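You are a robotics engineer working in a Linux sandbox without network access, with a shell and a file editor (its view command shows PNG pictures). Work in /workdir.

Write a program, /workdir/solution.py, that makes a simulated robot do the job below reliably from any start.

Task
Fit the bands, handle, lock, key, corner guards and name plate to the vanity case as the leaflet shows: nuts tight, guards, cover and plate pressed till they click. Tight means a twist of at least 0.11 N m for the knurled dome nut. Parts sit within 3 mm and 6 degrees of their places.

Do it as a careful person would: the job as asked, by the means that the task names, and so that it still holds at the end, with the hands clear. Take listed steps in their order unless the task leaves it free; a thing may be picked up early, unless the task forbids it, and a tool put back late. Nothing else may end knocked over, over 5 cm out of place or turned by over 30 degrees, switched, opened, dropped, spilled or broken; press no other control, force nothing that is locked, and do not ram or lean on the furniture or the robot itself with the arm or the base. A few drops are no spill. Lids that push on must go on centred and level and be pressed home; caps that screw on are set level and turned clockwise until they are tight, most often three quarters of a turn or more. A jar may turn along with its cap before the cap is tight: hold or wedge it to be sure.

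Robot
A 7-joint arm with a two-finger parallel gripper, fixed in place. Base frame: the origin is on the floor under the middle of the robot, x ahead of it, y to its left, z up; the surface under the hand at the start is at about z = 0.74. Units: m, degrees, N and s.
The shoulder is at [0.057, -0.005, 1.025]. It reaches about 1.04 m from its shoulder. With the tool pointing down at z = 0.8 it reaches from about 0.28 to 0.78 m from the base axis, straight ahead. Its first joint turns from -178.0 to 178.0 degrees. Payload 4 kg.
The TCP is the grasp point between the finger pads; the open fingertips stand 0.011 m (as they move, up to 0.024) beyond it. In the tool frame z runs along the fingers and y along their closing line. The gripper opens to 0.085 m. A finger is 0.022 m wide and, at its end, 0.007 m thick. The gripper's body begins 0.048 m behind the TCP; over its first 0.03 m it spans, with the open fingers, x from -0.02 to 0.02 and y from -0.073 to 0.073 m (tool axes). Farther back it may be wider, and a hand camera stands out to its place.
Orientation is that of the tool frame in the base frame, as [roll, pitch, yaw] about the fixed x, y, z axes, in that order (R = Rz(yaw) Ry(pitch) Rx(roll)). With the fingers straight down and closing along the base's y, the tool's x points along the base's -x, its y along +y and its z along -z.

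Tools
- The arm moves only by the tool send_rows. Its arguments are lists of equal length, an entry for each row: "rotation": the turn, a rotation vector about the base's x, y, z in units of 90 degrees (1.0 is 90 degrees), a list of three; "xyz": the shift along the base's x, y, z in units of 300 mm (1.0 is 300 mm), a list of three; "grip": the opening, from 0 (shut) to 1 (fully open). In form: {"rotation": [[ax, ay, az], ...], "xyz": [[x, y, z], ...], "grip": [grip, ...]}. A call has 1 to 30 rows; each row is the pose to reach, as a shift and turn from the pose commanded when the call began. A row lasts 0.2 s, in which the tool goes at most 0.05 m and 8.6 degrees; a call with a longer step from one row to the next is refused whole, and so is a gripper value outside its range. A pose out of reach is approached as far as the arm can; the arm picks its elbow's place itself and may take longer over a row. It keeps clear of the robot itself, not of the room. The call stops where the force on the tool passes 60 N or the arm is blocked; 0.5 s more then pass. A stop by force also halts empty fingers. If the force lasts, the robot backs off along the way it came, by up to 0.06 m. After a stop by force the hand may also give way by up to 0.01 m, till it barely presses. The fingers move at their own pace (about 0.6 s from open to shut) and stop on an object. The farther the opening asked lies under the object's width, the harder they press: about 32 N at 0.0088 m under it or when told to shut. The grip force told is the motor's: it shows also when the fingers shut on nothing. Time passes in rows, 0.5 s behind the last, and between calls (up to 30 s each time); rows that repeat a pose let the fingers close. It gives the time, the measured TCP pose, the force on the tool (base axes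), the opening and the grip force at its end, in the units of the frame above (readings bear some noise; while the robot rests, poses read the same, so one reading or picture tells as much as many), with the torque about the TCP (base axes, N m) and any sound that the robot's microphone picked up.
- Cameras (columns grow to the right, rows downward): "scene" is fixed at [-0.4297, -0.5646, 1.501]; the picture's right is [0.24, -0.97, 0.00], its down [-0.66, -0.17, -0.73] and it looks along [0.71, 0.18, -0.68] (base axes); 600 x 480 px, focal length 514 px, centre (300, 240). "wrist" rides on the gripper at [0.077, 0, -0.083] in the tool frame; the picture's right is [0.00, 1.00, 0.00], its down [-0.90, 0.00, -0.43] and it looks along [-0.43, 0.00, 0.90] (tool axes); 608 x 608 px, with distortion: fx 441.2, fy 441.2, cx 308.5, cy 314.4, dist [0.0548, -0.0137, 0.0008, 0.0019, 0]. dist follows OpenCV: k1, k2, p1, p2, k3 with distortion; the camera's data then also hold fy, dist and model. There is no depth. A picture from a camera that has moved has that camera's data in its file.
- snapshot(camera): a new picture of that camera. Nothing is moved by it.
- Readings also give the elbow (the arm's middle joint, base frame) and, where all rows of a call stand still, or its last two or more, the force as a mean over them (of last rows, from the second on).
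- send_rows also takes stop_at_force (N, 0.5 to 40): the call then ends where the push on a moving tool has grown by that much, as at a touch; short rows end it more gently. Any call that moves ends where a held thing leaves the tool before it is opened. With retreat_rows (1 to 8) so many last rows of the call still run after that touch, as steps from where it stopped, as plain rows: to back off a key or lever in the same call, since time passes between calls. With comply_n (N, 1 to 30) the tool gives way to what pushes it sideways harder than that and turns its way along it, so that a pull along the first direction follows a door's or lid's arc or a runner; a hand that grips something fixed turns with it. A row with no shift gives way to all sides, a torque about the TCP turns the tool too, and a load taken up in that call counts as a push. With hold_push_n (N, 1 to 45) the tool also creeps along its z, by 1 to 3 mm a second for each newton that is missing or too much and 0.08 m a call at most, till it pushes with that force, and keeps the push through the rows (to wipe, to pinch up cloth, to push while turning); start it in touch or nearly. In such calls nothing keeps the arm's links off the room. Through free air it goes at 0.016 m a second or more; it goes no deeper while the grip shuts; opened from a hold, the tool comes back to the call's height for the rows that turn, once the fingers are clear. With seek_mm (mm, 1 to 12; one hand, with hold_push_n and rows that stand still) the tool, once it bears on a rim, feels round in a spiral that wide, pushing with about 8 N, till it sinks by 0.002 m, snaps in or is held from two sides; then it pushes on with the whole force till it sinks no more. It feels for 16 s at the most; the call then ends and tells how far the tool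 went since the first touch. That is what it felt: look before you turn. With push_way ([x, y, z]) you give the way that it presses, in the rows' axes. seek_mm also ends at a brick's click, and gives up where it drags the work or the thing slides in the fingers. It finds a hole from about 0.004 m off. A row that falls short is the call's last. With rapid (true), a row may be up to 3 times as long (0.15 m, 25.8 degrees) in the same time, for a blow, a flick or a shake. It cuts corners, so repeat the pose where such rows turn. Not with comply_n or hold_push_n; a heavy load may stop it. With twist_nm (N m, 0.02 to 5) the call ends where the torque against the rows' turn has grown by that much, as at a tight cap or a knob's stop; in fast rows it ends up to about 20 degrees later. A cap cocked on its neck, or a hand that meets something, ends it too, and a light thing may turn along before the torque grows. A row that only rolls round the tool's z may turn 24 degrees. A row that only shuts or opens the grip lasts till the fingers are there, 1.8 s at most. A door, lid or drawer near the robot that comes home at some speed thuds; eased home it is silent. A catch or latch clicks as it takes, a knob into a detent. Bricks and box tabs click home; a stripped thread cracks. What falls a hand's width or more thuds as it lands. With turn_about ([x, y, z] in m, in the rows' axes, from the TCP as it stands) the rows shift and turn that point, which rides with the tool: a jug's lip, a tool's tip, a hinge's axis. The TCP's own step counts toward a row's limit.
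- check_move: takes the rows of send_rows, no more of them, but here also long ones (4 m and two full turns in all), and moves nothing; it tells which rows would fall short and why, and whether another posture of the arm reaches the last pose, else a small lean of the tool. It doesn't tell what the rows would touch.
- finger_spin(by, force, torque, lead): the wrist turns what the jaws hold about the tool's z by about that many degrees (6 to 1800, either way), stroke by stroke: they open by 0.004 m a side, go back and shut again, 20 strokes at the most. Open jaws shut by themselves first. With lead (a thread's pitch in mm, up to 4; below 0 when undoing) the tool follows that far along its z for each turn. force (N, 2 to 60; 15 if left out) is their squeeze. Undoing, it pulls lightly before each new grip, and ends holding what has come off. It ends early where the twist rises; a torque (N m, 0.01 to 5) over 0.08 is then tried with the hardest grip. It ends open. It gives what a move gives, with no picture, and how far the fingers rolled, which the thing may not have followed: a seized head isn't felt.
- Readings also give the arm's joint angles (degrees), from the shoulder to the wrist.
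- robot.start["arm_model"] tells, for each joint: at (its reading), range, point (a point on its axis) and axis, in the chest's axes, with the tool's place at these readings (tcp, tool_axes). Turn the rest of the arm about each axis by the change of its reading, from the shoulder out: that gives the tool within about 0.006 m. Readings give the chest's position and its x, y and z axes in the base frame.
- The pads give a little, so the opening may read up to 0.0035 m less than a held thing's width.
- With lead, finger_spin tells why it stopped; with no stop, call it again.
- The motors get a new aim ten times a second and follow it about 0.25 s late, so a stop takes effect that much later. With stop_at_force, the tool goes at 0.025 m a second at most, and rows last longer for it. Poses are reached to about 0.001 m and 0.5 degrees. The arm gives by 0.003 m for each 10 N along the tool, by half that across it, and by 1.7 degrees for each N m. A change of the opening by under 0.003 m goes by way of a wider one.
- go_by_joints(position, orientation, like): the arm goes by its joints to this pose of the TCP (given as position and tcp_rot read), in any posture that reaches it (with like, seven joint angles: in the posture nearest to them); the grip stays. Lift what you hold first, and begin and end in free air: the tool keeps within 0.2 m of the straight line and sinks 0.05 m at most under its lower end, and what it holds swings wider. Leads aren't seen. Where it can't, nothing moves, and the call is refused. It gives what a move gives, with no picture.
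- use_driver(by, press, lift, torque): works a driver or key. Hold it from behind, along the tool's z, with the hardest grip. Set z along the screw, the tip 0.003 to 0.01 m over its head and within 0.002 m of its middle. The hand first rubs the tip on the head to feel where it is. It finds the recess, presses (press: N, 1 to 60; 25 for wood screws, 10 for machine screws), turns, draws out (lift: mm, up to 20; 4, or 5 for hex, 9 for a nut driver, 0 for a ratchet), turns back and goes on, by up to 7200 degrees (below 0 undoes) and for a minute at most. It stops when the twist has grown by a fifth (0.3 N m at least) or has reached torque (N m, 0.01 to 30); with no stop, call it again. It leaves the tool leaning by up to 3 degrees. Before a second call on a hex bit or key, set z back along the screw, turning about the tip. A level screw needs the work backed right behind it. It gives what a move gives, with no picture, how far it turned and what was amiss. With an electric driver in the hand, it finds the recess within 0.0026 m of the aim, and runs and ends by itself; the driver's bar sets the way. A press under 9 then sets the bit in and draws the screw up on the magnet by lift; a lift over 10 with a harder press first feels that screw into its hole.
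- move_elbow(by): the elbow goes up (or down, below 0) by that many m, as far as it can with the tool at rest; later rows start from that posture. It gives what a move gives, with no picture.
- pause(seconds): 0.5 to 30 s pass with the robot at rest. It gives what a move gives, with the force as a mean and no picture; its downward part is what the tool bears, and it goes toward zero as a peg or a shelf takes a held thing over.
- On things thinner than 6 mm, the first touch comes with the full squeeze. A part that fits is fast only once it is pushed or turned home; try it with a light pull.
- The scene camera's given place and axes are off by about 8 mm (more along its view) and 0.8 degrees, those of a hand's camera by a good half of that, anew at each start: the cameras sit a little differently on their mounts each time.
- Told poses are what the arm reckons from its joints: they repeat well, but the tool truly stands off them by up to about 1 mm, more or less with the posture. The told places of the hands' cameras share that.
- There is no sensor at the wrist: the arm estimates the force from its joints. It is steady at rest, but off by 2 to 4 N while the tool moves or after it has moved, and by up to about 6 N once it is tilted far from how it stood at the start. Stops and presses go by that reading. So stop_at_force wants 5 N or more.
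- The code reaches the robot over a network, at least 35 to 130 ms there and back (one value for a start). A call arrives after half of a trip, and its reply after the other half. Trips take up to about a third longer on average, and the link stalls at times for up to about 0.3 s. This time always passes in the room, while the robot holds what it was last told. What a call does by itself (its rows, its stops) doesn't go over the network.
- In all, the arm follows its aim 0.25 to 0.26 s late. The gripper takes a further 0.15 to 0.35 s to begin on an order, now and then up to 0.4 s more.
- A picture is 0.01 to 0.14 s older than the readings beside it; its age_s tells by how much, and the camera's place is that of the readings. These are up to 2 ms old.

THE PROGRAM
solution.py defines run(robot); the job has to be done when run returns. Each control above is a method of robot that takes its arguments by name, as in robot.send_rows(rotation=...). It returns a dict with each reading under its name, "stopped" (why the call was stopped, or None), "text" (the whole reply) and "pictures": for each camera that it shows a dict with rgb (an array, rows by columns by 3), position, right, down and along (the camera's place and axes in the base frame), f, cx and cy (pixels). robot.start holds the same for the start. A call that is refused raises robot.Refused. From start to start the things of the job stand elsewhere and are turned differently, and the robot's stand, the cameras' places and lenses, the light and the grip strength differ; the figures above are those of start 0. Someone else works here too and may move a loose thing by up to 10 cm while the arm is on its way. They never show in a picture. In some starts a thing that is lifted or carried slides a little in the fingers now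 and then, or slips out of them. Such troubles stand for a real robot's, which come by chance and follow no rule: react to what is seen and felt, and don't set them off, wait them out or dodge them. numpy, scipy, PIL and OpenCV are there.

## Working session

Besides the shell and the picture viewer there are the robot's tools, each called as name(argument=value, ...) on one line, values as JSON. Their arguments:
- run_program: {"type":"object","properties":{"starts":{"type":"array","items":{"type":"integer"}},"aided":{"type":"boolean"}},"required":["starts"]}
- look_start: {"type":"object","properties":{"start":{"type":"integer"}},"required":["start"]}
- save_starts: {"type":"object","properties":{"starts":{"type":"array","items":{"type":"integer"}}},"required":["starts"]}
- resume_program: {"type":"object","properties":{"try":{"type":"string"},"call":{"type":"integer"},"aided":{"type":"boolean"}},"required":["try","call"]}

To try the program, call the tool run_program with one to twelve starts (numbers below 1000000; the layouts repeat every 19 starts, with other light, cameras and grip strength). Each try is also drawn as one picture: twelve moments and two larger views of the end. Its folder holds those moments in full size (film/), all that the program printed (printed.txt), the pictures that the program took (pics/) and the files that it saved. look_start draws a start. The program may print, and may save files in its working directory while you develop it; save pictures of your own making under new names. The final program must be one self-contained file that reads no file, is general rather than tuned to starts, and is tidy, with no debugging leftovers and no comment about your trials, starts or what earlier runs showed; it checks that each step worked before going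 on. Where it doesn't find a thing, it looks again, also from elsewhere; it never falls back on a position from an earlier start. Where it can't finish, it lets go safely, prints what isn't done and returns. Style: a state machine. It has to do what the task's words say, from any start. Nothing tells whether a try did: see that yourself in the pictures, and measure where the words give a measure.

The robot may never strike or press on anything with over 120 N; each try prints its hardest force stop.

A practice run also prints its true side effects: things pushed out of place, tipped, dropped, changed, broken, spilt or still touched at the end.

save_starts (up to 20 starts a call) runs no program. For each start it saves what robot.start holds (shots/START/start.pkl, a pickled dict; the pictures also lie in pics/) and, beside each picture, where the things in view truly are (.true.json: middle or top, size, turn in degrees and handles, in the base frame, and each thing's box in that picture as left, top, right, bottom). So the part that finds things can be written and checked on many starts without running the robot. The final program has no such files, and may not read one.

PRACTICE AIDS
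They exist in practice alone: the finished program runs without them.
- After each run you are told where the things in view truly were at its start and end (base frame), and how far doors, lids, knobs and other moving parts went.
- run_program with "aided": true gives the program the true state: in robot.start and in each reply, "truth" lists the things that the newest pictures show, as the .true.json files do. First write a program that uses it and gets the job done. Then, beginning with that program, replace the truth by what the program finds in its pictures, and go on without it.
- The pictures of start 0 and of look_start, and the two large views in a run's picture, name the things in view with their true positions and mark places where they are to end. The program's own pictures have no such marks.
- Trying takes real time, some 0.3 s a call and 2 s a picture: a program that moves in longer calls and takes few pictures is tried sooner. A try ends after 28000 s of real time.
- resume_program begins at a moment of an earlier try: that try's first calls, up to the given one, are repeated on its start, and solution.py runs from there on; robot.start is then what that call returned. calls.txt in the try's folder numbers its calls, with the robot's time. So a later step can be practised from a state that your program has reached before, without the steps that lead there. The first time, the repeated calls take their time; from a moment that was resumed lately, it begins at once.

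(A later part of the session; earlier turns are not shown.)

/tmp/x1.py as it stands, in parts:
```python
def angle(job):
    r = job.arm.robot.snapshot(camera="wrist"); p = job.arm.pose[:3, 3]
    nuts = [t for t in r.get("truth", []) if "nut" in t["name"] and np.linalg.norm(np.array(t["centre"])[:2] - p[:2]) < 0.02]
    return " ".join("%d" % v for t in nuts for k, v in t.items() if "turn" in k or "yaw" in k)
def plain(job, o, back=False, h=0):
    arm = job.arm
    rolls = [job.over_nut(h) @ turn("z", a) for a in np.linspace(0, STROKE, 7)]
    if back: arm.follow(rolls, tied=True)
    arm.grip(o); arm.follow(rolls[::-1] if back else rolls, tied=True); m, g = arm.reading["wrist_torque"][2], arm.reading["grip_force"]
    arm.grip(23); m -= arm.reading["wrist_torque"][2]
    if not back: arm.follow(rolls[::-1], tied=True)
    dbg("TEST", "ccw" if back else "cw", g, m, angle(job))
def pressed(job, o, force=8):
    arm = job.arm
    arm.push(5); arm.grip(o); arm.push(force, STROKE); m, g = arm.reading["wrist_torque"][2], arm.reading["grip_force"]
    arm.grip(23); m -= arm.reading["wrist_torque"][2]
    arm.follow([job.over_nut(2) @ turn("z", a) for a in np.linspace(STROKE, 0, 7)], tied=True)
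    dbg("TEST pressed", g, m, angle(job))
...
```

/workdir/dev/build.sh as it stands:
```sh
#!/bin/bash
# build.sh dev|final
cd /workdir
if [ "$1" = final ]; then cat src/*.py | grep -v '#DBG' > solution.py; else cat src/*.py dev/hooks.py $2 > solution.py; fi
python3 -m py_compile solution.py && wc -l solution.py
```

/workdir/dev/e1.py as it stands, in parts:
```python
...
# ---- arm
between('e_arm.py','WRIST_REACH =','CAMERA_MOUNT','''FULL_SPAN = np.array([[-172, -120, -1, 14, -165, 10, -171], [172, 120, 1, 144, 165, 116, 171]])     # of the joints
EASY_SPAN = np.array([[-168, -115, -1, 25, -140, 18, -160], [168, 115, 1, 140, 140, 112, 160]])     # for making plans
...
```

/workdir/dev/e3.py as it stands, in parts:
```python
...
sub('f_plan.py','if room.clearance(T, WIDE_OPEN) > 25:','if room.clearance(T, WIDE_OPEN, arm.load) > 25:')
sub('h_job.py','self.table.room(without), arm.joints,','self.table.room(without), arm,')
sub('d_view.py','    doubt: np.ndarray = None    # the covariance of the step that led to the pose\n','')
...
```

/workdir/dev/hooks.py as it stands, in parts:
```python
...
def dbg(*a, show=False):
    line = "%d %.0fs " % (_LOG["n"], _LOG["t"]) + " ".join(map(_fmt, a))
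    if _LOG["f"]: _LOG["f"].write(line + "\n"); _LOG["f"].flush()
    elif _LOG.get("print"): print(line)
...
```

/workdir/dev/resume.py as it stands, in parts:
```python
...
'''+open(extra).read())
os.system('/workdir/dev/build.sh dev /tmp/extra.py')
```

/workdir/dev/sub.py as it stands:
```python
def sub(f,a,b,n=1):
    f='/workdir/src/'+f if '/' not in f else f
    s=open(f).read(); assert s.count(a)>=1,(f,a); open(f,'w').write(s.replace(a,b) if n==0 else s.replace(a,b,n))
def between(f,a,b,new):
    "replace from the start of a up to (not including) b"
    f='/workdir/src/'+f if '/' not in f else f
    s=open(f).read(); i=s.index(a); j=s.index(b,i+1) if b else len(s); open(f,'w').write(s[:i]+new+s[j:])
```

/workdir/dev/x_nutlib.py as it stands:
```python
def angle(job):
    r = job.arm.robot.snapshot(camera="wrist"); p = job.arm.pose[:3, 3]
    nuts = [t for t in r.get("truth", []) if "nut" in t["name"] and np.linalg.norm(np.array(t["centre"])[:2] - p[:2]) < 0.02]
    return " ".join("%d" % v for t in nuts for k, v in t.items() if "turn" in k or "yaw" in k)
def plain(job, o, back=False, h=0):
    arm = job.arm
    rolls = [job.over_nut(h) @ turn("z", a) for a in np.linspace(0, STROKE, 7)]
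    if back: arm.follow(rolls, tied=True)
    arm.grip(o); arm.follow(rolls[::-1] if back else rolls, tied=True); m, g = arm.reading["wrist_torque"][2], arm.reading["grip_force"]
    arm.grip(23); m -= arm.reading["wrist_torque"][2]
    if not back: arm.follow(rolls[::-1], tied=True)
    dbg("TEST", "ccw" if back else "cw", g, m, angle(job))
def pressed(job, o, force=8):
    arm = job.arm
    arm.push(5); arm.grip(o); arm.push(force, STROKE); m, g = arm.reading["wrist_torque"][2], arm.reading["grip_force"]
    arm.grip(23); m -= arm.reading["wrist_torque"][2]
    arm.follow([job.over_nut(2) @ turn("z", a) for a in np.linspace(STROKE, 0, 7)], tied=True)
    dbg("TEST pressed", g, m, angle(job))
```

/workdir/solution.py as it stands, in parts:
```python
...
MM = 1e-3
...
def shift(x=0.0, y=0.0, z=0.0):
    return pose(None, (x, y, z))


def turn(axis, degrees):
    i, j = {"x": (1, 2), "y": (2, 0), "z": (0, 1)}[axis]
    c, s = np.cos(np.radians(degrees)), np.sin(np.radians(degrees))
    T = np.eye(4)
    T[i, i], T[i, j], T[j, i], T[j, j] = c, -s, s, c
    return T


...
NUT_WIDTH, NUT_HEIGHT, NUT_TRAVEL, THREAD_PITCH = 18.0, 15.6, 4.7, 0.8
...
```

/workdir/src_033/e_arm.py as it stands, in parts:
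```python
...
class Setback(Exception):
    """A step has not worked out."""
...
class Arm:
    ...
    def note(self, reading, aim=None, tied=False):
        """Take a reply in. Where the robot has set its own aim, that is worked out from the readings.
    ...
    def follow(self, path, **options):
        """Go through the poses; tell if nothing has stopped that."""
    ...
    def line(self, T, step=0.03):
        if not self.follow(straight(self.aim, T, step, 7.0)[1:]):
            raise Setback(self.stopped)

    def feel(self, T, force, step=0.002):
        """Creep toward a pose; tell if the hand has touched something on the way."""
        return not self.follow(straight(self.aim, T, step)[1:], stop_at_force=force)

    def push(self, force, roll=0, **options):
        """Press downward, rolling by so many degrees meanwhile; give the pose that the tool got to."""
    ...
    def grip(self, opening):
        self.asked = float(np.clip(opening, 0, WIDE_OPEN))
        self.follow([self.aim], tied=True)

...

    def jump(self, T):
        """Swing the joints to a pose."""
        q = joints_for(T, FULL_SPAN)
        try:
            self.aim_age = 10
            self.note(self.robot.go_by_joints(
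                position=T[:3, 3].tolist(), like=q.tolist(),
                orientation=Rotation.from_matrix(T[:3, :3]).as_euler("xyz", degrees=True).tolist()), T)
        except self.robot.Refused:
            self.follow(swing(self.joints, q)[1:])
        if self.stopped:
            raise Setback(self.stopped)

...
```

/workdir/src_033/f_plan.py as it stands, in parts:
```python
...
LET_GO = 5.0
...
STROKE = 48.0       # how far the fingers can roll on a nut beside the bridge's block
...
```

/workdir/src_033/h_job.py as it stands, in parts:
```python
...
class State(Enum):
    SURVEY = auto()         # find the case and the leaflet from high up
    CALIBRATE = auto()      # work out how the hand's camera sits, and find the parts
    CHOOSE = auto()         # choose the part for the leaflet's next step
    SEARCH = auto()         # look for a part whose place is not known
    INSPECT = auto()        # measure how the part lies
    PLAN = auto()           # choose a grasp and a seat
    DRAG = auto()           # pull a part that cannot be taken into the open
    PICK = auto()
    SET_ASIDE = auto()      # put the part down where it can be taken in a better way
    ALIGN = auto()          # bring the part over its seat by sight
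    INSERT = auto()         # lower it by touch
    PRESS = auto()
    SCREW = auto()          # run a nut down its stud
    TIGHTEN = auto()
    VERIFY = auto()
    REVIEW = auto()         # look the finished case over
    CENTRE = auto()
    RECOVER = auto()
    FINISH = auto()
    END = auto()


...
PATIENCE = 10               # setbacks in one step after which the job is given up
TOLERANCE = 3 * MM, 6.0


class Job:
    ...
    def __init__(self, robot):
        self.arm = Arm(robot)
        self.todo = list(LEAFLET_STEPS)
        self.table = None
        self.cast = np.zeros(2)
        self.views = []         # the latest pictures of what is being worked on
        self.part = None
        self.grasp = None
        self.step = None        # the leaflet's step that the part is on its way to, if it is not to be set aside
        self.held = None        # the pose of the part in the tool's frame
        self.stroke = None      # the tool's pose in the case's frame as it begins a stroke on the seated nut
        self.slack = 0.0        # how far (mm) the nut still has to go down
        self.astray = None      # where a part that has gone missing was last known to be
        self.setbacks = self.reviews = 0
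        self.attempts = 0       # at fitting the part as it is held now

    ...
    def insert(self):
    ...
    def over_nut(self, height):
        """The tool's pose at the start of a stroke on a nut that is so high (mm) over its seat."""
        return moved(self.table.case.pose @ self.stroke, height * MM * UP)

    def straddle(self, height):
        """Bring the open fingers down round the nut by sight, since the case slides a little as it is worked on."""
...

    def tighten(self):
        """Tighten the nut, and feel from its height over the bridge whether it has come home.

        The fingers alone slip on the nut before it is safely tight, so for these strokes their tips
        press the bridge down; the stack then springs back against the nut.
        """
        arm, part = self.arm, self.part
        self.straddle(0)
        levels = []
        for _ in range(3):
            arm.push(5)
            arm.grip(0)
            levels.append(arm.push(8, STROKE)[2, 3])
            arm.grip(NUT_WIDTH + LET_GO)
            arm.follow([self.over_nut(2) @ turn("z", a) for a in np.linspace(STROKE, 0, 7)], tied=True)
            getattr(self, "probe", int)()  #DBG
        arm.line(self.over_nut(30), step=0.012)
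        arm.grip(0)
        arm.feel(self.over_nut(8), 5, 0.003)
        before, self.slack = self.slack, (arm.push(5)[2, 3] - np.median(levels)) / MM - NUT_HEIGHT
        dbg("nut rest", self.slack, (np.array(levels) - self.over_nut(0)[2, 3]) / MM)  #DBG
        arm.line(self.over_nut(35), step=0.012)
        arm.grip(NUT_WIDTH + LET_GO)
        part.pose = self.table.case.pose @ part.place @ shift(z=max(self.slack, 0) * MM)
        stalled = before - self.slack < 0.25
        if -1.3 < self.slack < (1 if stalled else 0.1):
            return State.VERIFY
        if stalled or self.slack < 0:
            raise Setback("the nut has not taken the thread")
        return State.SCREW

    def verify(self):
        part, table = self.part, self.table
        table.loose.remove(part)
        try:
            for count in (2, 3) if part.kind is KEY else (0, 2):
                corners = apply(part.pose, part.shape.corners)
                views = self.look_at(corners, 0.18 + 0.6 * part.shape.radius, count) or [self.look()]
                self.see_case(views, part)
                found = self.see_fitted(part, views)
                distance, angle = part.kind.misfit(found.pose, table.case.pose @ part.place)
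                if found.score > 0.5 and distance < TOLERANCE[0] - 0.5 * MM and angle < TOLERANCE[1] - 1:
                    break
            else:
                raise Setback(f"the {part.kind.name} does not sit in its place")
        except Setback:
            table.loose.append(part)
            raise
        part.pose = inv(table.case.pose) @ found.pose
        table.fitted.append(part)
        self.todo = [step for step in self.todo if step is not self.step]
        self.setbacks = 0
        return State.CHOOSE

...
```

```bash
cd /workdir && cp dev/x_nutlib.py /tmp/x1.py; cat >> /tmp/x1.py <<'EOF'
def spin(job, **kw):
    arm = job.arm
    r = arm.robot.finger_spin(**kw); arm.note(r)
    dbg("TEST spin", *kw.values(), "|", angle(job), r["text"].split("chest axes")[1].split("\n", 1)[1].replace("\n", "; ")[:110], r["stopped"] is not None)
    arm.grip(23); arm.line(job.over_nut(0))
def experiment(job):
    job.straddle(0); dbg("TEST start", angle(job))
    for _ in range(6): plain(job, 0, True)
    for _ in range(10): spin(job, by=40, force=60, torque=0.12, lead=0.8)
    for _ in range(2): pressed(job, 0)
    job.arm.line(job.over_nut(0))
    for t in (0.18, 0.21, 0.24, 0.27, 0.31, 0.21, 0.24): spin(job, by=40, force=60, torque=t, lead=0.8)
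    job.arm.line(job.over_nut(45), step=0.012)
EOF
./py dev/resume.py 033_start50 292 /tmp/x1.py
```

```text
2775 solution.py
state (292, 'TIGHTEN')
```

resume_program(try="033_start50", call=292, aided=true)

```text
start 50: the program ran to its end; ended at 848 s after 121 calls; force stops 0; side effects: none; picture: runs/036_start50/film.png
truly, at the start (base frame, m): red vanity case middle [0.487, -0.416, 0.794], turned -135.0 degrees; tan leather band middle [0.638, 0.005, 0.76], turned -129.0 degrees; tan leather band middle [0.6, -0.041, 0.76], turned -129.0 degrees; tan leather handle middle [0.691, -0.294, 0.774], turned 126.0 degrees; brass handle bridge middle [0.315, -0.285, 0.746], turned -80.0 degrees; brass handle bridge middle [0.441, -0.213, 0.746], turned 148.0 degrees; steel lock barrel middle [0.193, -0.299, 0.75], turned -68.0 degrees; small case key middle [0.105, -0.586, 0.767], turned -135.0 degrees; steel handle saddle middle [0.709, -0.123, 0.762], turned -129.0 degrees; steel handle saddle middle [0.744, -0.08, 0.762], turned -129.0 degrees; brass corner guard middle [0.335, -0.658, 0.749], turned -61.0 degrees; brass corner guard middle [-0.034, -0.493, 0.749], turned 112.0 degrees; knurled dome nut middle [0.51, -0.232, 0.748], turned 7.0 degrees; knurled dome nut middle [0.13, -0.312, 0.748], turned 146.0 degrees; knurled dome nut middle [0.094, -0.338, 0.748], turned 121.0 degrees; knurled dome nut middle [0.04, -0.419, 0.748], turned -133.0 degrees
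truly, at the end (base frame, m): red vanity case middle [0.487, -0.413, 0.794], turned -135.0 degrees; tan leather band middle [0.537, -0.363, 0.827], turned -135.0 degrees; tan leather band middle [0.438, -0.462, 0.827], turned -135.0 degrees; tan leather handle middle [0.489, -0.412, 0.856], turned -134.0 degrees; brass handle bridge middle [0.537, -0.364, 0.843], turned -137.0 degrees; brass handle bridge middle [0.438, -0.462, 0.843], turned -135.0 degrees; steel lock barrel middle [0.193, -0.299, 0.75], turned -68.0 degrees; steel handle saddle middle [0.537, -0.363, 0.833], turned -135.0 degrees; steel handle saddle middle [0.438, -0.463, 0.833], turned -135.0 degrees; brass corner guard middle [0.335, -0.658, 0.749], turned -61.0 degrees; brass corner guard middle [-0.034, -0.493, 0.749], turned 112.0 degrees; knurled dome nut middle [0.517, -0.344, 0.849], turned -69.0 degrees; knurled dome nut middle [0.13, -0.312, 0.748], turned 146.0 degrees; knurled dome nut middle [0.094, -0.338, 0.748], turned 121.0 degrees; name plate middle [0.234, -0.551, 0.761], turned -135.0 degrees; brass corner guard middle [0.231, -0.4, 0.752], turned -92.0 degrees
```

```bash
cd /workdir; grep -E 'TEST|Error|heard' runs/036*/log.txt | cut -c1-200; grep -m2 finger_spin runs/036*/log.txt
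```

```text
5 561s TEST start 24
10 568s TEST ccw 40.600 0.040 72
15 574s TEST ccw 41.300 -0.040 120
20 581s TEST ccw 40.400 -0.050 169
25 587s TEST ccw 40.600 0.060 -144
30 594s TEST ccw 41.300 0.050 -96
35 600s TEST ccw 41.500 -0.040 -48
37 606s TEST spin 40 60 0.120 0.800 | -88 fingers rolled: 40.0; strokes: 1 False
41 615s TEST spin 40 60 0.120 0.800 | -128 fingers rolled: 40.0; strokes: 1 False
45 624s TEST spin 40 60 0.120 0.800 | -168 fingers rolled: 40.0; strokes: 1 False
49 633s TEST spin 40 60 0.120 0.800 | 152 fingers rolled: 40.0; strokes: 1 False
53 642s TEST spin 40 60 0.120 0.800 | 112 fingers rolled: 40.0; strokes: 1 False
57 651s TEST spin 40 60 0.120 0.800 | 72 fingers rolled: 40.0; strokes: 1 False
61 661s TEST spin 40 60 0.120 0.800 | 34 fingers rolled: 40.0; strokes: 1 False
65 677s TEST spin 40 60 0.120 0.800 | 19 fingers rolled: 2.0; strokes: 2; stopped: the twist at the wrist rose to the torque asked for True
69 692s TEST spin 40 60 0.120 0.800 | 21 fingers rolled: 2.0; strokes: 2; stopped: the twist at the wrist rose to the torque asked for True
73 708s TEST spin 40 60 0.120 0.800 | 23 fingers rolled: 1.0; strokes: 2; stopped: the twist at the wrist rose to the torque asked for True
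83 721s TEST pressed 40.700 0.180 -23
91 731s TEST pressed 40.900 -0.080 -69
94 744s TEST spin 40 60 0.180 0.800 | -69 fingers rolled: 2.0; strokes: 2; stopped: the twist at the wrist rose to the torque asked for True
98 762s TEST spin 40 60 0.210 0.800 | -69 fingers rolled: 40.0; strokes: 2 False
102 778s TEST spin 40 60 0.240 0.800 | -69 fingers rolled: 2.0; strokes: 2; stopped: the twist at the wrist rose to the torque asked for True
106 794s TEST spin 40 60 0.270 0.800 | -69 fingers rolled: 40.0; strokes: 2 False
110 812s TEST spin 40 60 0.310 0.800 | -69 fingers rolled: 40.0; strokes: 1 False
114 827s TEST spin 40 60 0.210 0.800 | -69 fingers rolled: 2.0; strokes: 2; stopped: the twist at the wrist rose to the torque asked for True
118 844s TEST spin 40 60 0.240 0.800 | -69 fingers rolled: 40.0; strokes: 2 False
36 606s    . finger_spin 0 {'by': 40, 'force': 60, 'torque': 0.12, 'lead': 0.8} w27.5 F [ 1.2 -0.2 -0.6] Mz -0.080 z869.0 q -31,44,10,73,-8,62,-17  fingers rolled=40.0 strokes=1
40 615s    . finger_spin 0 {'by': 40, 'force': 60, 'torque': 0.12, 'lead': 0.8} w27.5 F [ 0.2 -0.2 -0.3] Mz 0.000 z868.3 q -31,44,11,73,-8,62,-17  fingers rolled=40.0 strokes=1
```

```bash
cd /workdir; cat > /tmp/t.py <<'EOF'
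import sys; sys.path.insert(0,'/workdir/dev')
from sub import *
sub('e_arm.py','''    def jump(self, T):''','''    def twist(self, degrees, torque):
        """Turn a nut clockwise with the hardest grip; tell if the twist has risen to the torque."""
        self.note(self.robot.finger_spin(by=degrees, force=60, torque=torque, lead=THREAD_PITCH))
        self.asked = self.opening
        return "twist" in self.stopped

    def jump(self, T):''')
f='h_job.py'
sub(f,'''TOLERANCE = 3 * MM, 6.0
''','''TOLERANCE = 3 * MM, 6.0
TIGHT = 0.12                # the twist (N m) with which a nut is tested
''')
sub(f,'''    TIGHTEN = auto()
''','''    TIGHTEN = auto()
    GAUGE = auto()          # test whether the nut is home and tight
''')
between(f,'    def tighten(self):','    def verify(self):','''    def tighten(self):
        """Tighten the nut while the fingertips press the bridge down; the stack then springs back against it.

        Without that, a weak grip slips on the nut before it is tight.
        """
        arm = self.arm
        self.straddle(0)
        levels = []
        for _ in range(3):
            arm.push(5)
            arm.grip(0)
            levels.append(arm.push(8, STROKE)[2, 3])
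            arm.grip(NUT_WIDTH + LET_GO)
            arm.follow([self.over_nut(2) @ turn("z", a) for a in np.linspace(STROKE, 0, 7)], tied=True)
            getattr(self, "probe", int)()  #DBG
        self.on_bridge = np.median(levels)
        return State.GAUGE

    def gauge(self):
        """Try the nut with a twist, and feel its height over the bridge.

        Where the fingers slip short of that twist, the nut has to have squeezed the stack or to go no farther.
        """
        arm, part = self.arm, self.part
        arm.follow([self.over_nut(0)], tied=True)
        tight = arm.twist(STROKE - 8, TIGHT)
        arm.grip(NUT_WIDTH + LET_GO)
        arm.line(self.over_nut(2))
        arm.line(self.over_nut(30), step=0.012)
        arm.grip(0)
        arm.feel(self.over_nut(8), 5, 0.003)
        before, self.slack = self.slack, (arm.push(5)[2, 3] - self.on_bridge) / MM - NUT_HEIGHT
        dbg("nut rest", self.slack, tight, (self.on_bridge - self.over_nut(0)[2, 3]) / MM)  #DBG
        arm.line(self.over_nut(35), step=0.012)
        arm.grip(NUT_WIDTH + LET_GO)
        part.pose = self.table.case.pose @ part.place @ shift(z=max(self.slack, 0) * MM)
        stalled = before - self.slack < 0.25
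        if self.slack < -1.3 or stalled and self.slack > 1:
            raise Setback("the nut has not taken the thread")
        return State.VERIFY if stalled or self.slack < (0.35 if tight else -0.15) else State.SCREW

''')
sub(f,'''        self.astray = None      # where''','''        self.on_bridge = None   # the tool's height with the fingertips on the bridge beside the nut
        self.astray = None      # where''')
EOF
python3 /tmp/t.py; dev/build.sh final; python3 dev/undef.py | grep -v '\[\]';  awk 'length>120{print FILENAME":"NR": "length}' solution.py; cat src/f_plan.py
```

```text
2635 solution.py
unused globals {'BRIDGE', 'run'}
Job ['survey', 'calibrate', 'choose', 'search', 'inspect', 'plan', 'drag', 'pick', 'set_aside', 'align', 'press', 'screw', 'tighten', 'gauge', 'verify', 'review', 'recover', 'finish']
# ---------------------------------------------------------------- choosing grasps and viewpoints

@dataclass
class Grasp:
    pinch: Pinch
    tool: np.ndarray        # the tool's pose in the part's frame
    opening: float          # of the fingers as they come (mm)
    start: np.ndarray       # where the part is taken
    goal: np.ndarray        # where it is to go
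    cost: float


LET_GO = 5.0
TAKING = {6: 3, 12: 6}      # how much wider than a part the fingers may be, and the most room round them that counts
GIVING = {LET_GO: 6}
TIP_MARGIN = 0.7
STEEPEST = 72       # how far the tool may lean
STROKE = 48.0       # how far the fingers can roll on a nut beside the bridge's block
ALL_ROUND = np.array([(turn("z", 137.508 * k) @ turn("y", angle_of(1 - k / 400)))[:3, 2] for k in range(801)])


def pad_place(pinch, axes, floors):
    """Where on the pads the pinch's centre is best had, if the fingertips are to stay above the floors.

    Gives how far the centre then is inside the pads' rim, off their middle and behind their tips (mm).
    """
    across = np.arange(-10.5, 10.6, 0.5)
    depth = np.full(len(across), float(pinch.depth))
    for normal, height in floors:
        nx, ny, nz = normal @ axes[:3, :3]
        room = (height - TIP_MARGIN - PAD_HALF_WIDTH * abs(nx) - across * nx
                - (pinch.width / 2 + LET_GO / 2 + PAD_THICKNESS) * abs(ny))
        depth = np.minimum(depth, room / max(-nz, 1e-3))
    bite = np.minimum(depth, PAD_HALF_WIDTH - np.abs(across))
    best = np.argmax(bite - 0.05 * np.abs(across))
    return bite[best], across[best], depth[best]


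def slant(cosine):
    """What it costs to have the tool lean so far."""
    return (angle_of(cosine) / 40) ** 2


def strain(q):
    """How awkward a posture is for the arm."""
    return ((max(38 - q[3], 0) / 10) ** 2 + max(q[3] - 120, 0) / 20 + max(abs(q[4]) - 90, 0) / 30
            + max(32 - q[5], q[5] - 104, 0) / 12 + max(abs(q[6]) - 120, 0) / 60
            + 16 * np.any((q <= EASY_SPAN[0]) | (q >= EASY_SPAN[1])))


def rough_pinches(kind, up):
    """Level pinches across the whole of a part that lies with this direction up; they do for shifting it."""
    corners, pinches = kind.shape.corners / MM, []
    for spin in range(0, 180, 10):
        line = (inv(righting(up)) @ turn("z", spin))[:3, 0]
        a, b = (corners[reach > reach.max() - 0.7].mean(axis=0) for reach in (corners @ line, -corners @ line))
        width, skew = (a - b) @ line, np.linalg.norm(np.cross(a - b, line))
        if skew < 0.4 * width and width < WIDE_OPEN - 8:
            pinches.append(Pinch((a + b) / 2, heading(line) - 90, width, 5 + skew / 2, cost=3 + 6 * skew / width,
                                 flat=False, roll=90 - lean(line), bite=1 + skew / 3))
    return pinches


def holds_on(kind, pinches, ups, failed, steepest=STEEPEST):
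    """The ways to have a part in the hand while it stands with either of these directions up.

    Gives a cost, the pinch and the tool's pose in the part's frame; ways like those that have failed cost more.
    """
    def unlikeness(tool, others):
        return np.min(angle_of(others[:, :3, 2] @ tool[:3, 2]) + angle_of(np.abs(others[:, :3, 1] @ tool[:3, 1])))

    failures = [np.array(kind.twins(np.eye(4))) @ tool for tool in failed]
    for pinch, under in [(pinch, under) for pinch in pinches for under in np.arange(pinch.under, -0.1, -1.35)]:
        floors = [(up, ((pinch.centre - kind.shape.corners / MM) @ up).max() + under) for up in ups]
        floors += [] if pinch.floor is None else [(UP, pinch.centre[2] - pinch.floor)]
        for axes in [pinch.axes @ turn("y", pitch) for pitch in range(-180, 180, 6)]:
            if angle_of(-ups[0] @ axes[:3, 2]) > STEEPEST or angle_of(-ups[-1] @ axes[:3, 2]) > steepest:
                continue
            bite, across, deepest = pad_place(pinch, axes, floors)
            for depth, flip in itertools.product(deepest - np.arange(0, bite - pinch.bite, 1.0), (0, 180)):
                tool = axes @ shift(-across * MM, 0, (depth - fingertip(pinch.width)) * MM) @ turn("z", flip)
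                doubt = sum(max(2 - unlikeness(tool, twins) / 15, 0) for twins in failures)
                edge_on = kind is KEY and pinch.under > 0 and abs(apply(tool, CAMERA_MOUNT[:3, 3])[1]) < 0.05
                yield pinch.cost + 2 * (1 - min(bite, depth) / pinch.depth) ** 1.5 + doubt + 4 * edge_on, pinch, tool


def fouls(kind, pinch, tool):
    """Whether some other bit of the part is in the hand's way."""
    return gap_to(hand_boxes(min(pinch.width + 1.5, WIDE_OPEN)), apply(inv(tool), kind.shape.point)) < 0


def between_pads(shape, held, width):
    """Whether a part at this pose in the tool's frame would be in touch with the pads."""
    x, y, z = apply(held, shape.point).T / MM
    return np.any((np.abs(x) < PAD_HALF_WIDTH + 0.5) & (np.abs(y) > width / 2 - 0.7) & (z < fingertip(width) + 0.5))


def best_place(tool, places, room, width, spares=GIVING, hover=0.0, rise=0.07):
    """Of the places for a part (poses with costs), the best for a hand that has it so, up to hover (mm) over it.

    Gives the cost, the pose and the opening of the fingers.
    """
    def room_at(T, opening):
        gaps = []
        for back in (0, 0.012, 0.03):
            gaps.append(room.clearance(T @ shift(z=-back), opening) if min(gaps, default=1) > 0.3 else 0)
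        return min(gaps[1:]) if min(gaps) > 0.3 else 0

    openings = [(min(width + spare, WIDE_OPEN), ample) for spare, ample in spares.items()]
    options = []
    for place, cost in places:
        T = moved(place @ tool, hover * MM * UP)
        postures = [joints_for(B, FULL_SPAN) for B in (T, T @ shift(z=-0.035), moved(T, rise * UP))]
        if all(q is not None for q in postures):
            options.append((cost + (strain(postures[0]) + strain(postures[2])) / 2, place, T))
    best = np.inf, None, None
    for cost, place, T in sorted(options, key=cost_of):
        if cost < best[0]:
            free, opening = max((min(room_at(T, w), ample), w) for w, ample in openings)
            if free:
                best = min(best, (cost + 3 / free - 0.5, place, opening), key=cost_of)
    return best


def best_grasp(kind, starts, goals, room, failed=()):
    """The best grasp with which a part can be taken at one of the starts and set upright at one of the goals.

    Both are pairs of a pose and a cost; at all the starts the part lies the same way up.
    """
    up = starts[0][0][2, :3]
    holds = [(cost + slant(-up @ tool[:3, 2]) + slant(-tool[2, 2]) + angle_of(-tool[2, 2]) / 20, pinch, tool)
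             for cost, pinch, tool in holds_on(kind, kind.pinches, (up, UP), failed, 1 if kind is NUT else STEEPEST)]
    least = min(cost for _, cost in starts)
    best = Grasp(None, None, None, None, None, np.inf)
    for cost, pinch, tool in sorted(holds, key=cost_of):
        if cost + least < best.cost and not fouls(kind, pinch, tool):
            giving, goal, _ = best_place(tool, goals, room, pinch.width, hover=pinch.under)
            if cost + least + giving < best.cost:
                taking, start, opening = best_place(tool, starts, room, pinch.width, TAKING, rise=0.03)
                if cost + taking + giving < best.cost:
                    best = Grasp(pinch, tool, opening, start, goal, cost + taking + giving)
    return best


class Tumble:
    """What comes of letting a part go on the table with this or that direction up, if it has lain as at T."""

    def __init__(self, kind, T):
        self.kind = kind
        self.ups = np.vstack([kind.resting_ups, ALL_ROUND])
        self.ends, falls = kind.toppled(self.ups)
        misses = angle_of(self.ends @ kind.resting_ups.T)
        self.usual = misses[:, :len(kind.twins(T))].min(axis=1) < 15
        swings = angle_of(np.sum(self.ups * self.ends, axis=1))
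        steady = (misses.min(axis=1) < 10) & (swings < 25)
        gain = steady & (angle_of(self.ends[:, 2]) < lean(T[2, :3]) - 20)
        harm = np.where(self.usual, 0, np.where(gain, 4, 11) + angle_of(self.ends[:, 2]) / 40)
        harm = harm + swings / 25 + falls / 0.025
        near = np.exp(-(angle_of(self.ups @ ALL_ROUND.T) / 12) ** 2)
        self.costs = 0.8 * near @ harm[-len(ALL_ROUND):] / near.sum(axis=1) + 0.2 * harm
        self.feet = (self.ups @ kind.shape.corners.T).min(axis=1)

    def poised(self, k):
        return self.kind.lying(lean(self.ups[k]), heading(self.ups[k]))

    def hits_hand(self, tool, k):
        T, points = self.poised(k), self.kind.shape.point[::3]
        swept = np.vstack([apply(self.kind.tipped(T, self.ends[k], share), points) for share in (0.25, 0.5, 0.75)])
        return gap_to(HAND_BOXES * MM, apply(inv(T @ tool), swept)) < 3 * MM

    def best(self, tool, width):
        """The cost and the number of the best direction for a part that is held so, and how far (mm) it drops."""
        boxes = hand_boxes(min(width + LET_GO, WIDE_OPEN))
        heights = (self.ups @ apply(tool, corners_of(boxes)).T - self.feet[:, None]) / MM
        drops = np.maximum(np.where(corners_of(boxes)[:, 2] > 0, 1, 6) - heights, 0).max(axis=1)
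        costs = self.costs + slant(-self.ups @ tool[:3, 2]) + (drops / 4) ** 2
        for k in np.argsort(costs)[:12]:
            if self.kind.shape.radius < 0.03 or not self.hits_hand(tool, k):
                return costs[k], k, drops[k]
        return costs.min() + 10, costs.argmin(), drops[costs.argmin()]

    def goals(self, tool, width, spots, room):
        """The poses, with costs, in which the hand can let the part go, and for each the pose it should end in."""
        _, k, drop = self.best(tool, width)
        found, shape, others = [], self.kind.shape, cKDTree(room.points[:, :2])
        fallen = self.kind.tipped(self.poised(k), self.ends[k])
        centring = shift(*-apply(fallen, shape.middle)[:2])
        for (place, cost), spin in itertools.product(spots, range(0, 360, 20)):
            T, end = (shift(*place) @ turn("z", spin) @ centring @ B for B in (self.poised(k), fallen))
            space = others.query(apply(end, shape.point[::5])[:, :2])[0].min()
            cost += 0.015 / (space + 1e-4) + best_place(tool, [(T, 0)], room, width, hover=drop, rise=0.04)[0]
            if cost < np.inf and space > 0.008:
                found.append((cost, moved(T, drop * MM * UP), end))
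        return sorted(found, key=cost_of), self.usual[k]

    def goal(self, tool, width, spots, seats, room):
        """Where to let the part go, so that it can best be taken anew for one of its seats."""
        found, usual = self.goals(tool, width, spots, room)
        if found and usual and self.kind.symmetry:
            onward = best_grasp(self.kind, [(end, cost) for cost, _, end in found], seats, room)
            dbg("onward", onward.cost, onward.tool, onward.start)  #DBG
            found = [option for option in found if option[2] is onward.start] or found
        return found[0][1] if found else None


def interim_grasp(kind, at, spots, seats, room, failed):
    """The best grasp with which a part can be put down where it is better to take: clear, and less overturned."""
    tumble, up = Tumble(kind, at), at[2, :3]
    holds = [(cost + slant(-up @ tool[:3, 2]), pinch, tool)
             for cost, pinch, tool in holds_on(kind, kind.pinches + rough_pinches(kind, up), [up], failed)]
    grasps = []
    for cost, pinch, tool in sorted(holds, key=cost_of):
        if (len(grasps) < 4 or cost < grasps[3].cost) and not fouls(kind, pinch, tool):
            taking, _, opening = best_place(tool, [(at, 0)], room, pinch.width, TAKING, rise=0.03)
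            if taking < np.inf:
                grasps.append(Grasp(pinch, tool, opening, at, None, cost + taking + tumble.best(tool, pinch.width)[0]))
                grasps.sort(key=lambda grasp: grasp.cost)
    for grasp in grasps[:12]:
        grasp.goal = tumble.goal(grasp.tool, grasp.pinch.width, spots, seats, room)
        if grasp.goal is not None:
            return grasp
    return None


def best_drag(part, room, shifts):
    """The tool's pose with the shut fingertips on a part that cannot be taken, and the shift that best frees it."""
    points = apply(part.pose, part.shape.point[::3])
    others = cKDTree(room.points[room.points[:, 2] > points[:, 2].min() + 2 * MM, :2])

    def drawback(by):
        gaps = [others.query((points + share * by)[:, :2])[0] / MM for share in (0.2, 0.5, 0.8, 1, 1)]
        return np.mean(1 / np.add(gaps, 2)) + 0.5 * max(np.linalg.norm((part.middle + by - SHOULDER)[:2]), 0.65)

    def workable(T):
        poses = T, T @ shift(z=-0.035)
        return (all(joints_for(B, FULL_SPAN) is not None for B in poses)
                and all(room.clearance(B, 0) > 1.5 for B in poses))

    tops = [np.r_[solid[:, :2].mean(axis=0), solid[:, 2].max()] for solid in part.solids]
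    top = min(tops, key=lambda top: np.linalg.norm((top - part.middle)[:2]) - top[2])
    hand, touches = corners_of(hand_boxes(0)), []
    for tilt, bearing in itertools.product((0, 15, 30, 38, 45, 55), range(0, 360, 10)):
        for spin in range(0, 360, 30 if tilt else 360):
            T = turn("z", bearing) @ turn("y", 180 + tilt) @ turn("z", spin)
            corners = apply(T, hand)
            T = moved(T, top - corners[corners[:, 2] < corners[:, 2].min() + 0.5 * MM].mean(axis=0))
            if workable(T):
                touches.append((tilt + 3 * strain(joints_for(T, FULL_SPAN)) + 10 * (spin % 90 > 0), T))
    for by, (_, T) in itertools.product(sorted(shifts, key=drawback), sorted(touches, key=cost_of)[:100]):
        if workable(moved(T, by / 2)) and workable(moved(T, by)):
            return T, by
    raise Setback(f"there is no way to get at the {part.kind.name}")


def stroke_start(place, room):
    """The tool's pose at which the strokes on a seated nut begin: the fingers shut across the bridge."""
    options = []
    for facing in (90, -90):
        start = place @ seat(0, 0, fingertip(NUT_WIDTH) + 2.5, facing + STROKE / 2) @ turn("x", 180)
        poses = [start @ turn("z", a) for a in (0, STROKE / 2, STROKE)]
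        if all(joints_for(T) is not None for T in (*poses, moved(start, 0.07 * UP))):
            free = min(room.clearance(moved(T, 0.04 * UP), NUT_WIDTH) for T in poses)
            options.append((max(strain(joints_for(T)) for T in poses) + 10 / max(free, 0.1), facing, start))
    if not options:
        raise Setback("the stud is out of reach")
    return min(options)[2]


def aimed(target, eye, facing):
    """The tool's pose at which its camera sees the target from the eye, the picture's top heading so."""
    along = unit(target - eye)
    right = unit(np.cross(along, turn("z", facing)[:3, 0]))
    return pose(np.c_[right, np.cross(along, right), along], eye) @ turn("x", -9) @ inv(CAMERA_MOUNT)


def viewpoint(points, distance, room, arm, earlier=()):
    """A free pose from which the points show well, and from another side than from the earlier eyes."""
    target = (points.min(axis=0) + points.max(axis=0)) / 2
    radius = np.linalg.norm(points - target, axis=1).max()
    outward = heading(target - SHOULDER)
    variances, axes = np.linalg.eigh(np.cov(points.T) + np.eye(3) * MM ** 2)
    thinness = np.sqrt(variances[0] / variances)[:, None] * axes.T
    crosswise = np.sqrt(np.minimum(variances[1] / variances, 1))[:, None] * axes.T
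    options = []
    for tilt, farther in itertools.product((0, 17, 32, 45), (0, 0.04, 0.09)):
        for bearing in range(0, 360, 45 if tilt else 360):
            way = (turn("z", outward + bearing) @ turn("y", tilt))[:3, 2]
            eye = target + (distance + farther) * way
            hidden = np.zeros(len(points), bool)
            for planes in screens(room.things, eye, target, radius):
                hidden |= shadowed(planes, points, eye, -2 * MM * (depth_outside(planes, points).min() > 3 * MM))
            alike = sum(max(0.48 - np.linalg.norm(crosswise @ (way - unit(e - target))), 0) for e in earlier)
            edge_on = 1 - np.linalg.norm(thinness @ way)
            cost = 8 * hidden.mean() + 9 * alike + 3 * edge_on + farther / 0.05 + 0.3 * (tilt > 40)
            for facing in range(-135, 136, 45):
                T = aimed(target, eye, outward + facing)
                if (q := joints_for(T)) is not None:
                    options.append((cost + np.abs(q - arm.joints).max() / 100 + 0.3 * (strain(q) + slant(-T[2, 2])), T))
    for _, T in sorted(options, key=cost_of):
        if room.clearance(T, WIDE_OPEN, arm.load) > 25:
            return T
    raise Setback("there is no free place to look from")
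```

```bash
cd /workdir && cat dev/build.sh && wc -l src/*.py && dev/build.sh dev && wc -l solution.py
```

```text
#!/bin/bash
# build.sh dev|final
cd /workdir
if [ "$1" = final ]; then cat src/*.py | grep -v '#DBG' > solution.py; else cat src/*.py dev/hooks.py $2 > solution.py; fi
python3 -m py_compile solution.py && wc -l solution.py
   100 src/a_geom.py
   117 src/b_shape.py
   238 src/c_parts.py
   366 src/d_view.py
   379 src/e_arm.py
   304 src/f_plan.py
   458 src/g_find.py
   713 src/h_job.py
  2675 total
2743 solution.py
2743 solution.py
```

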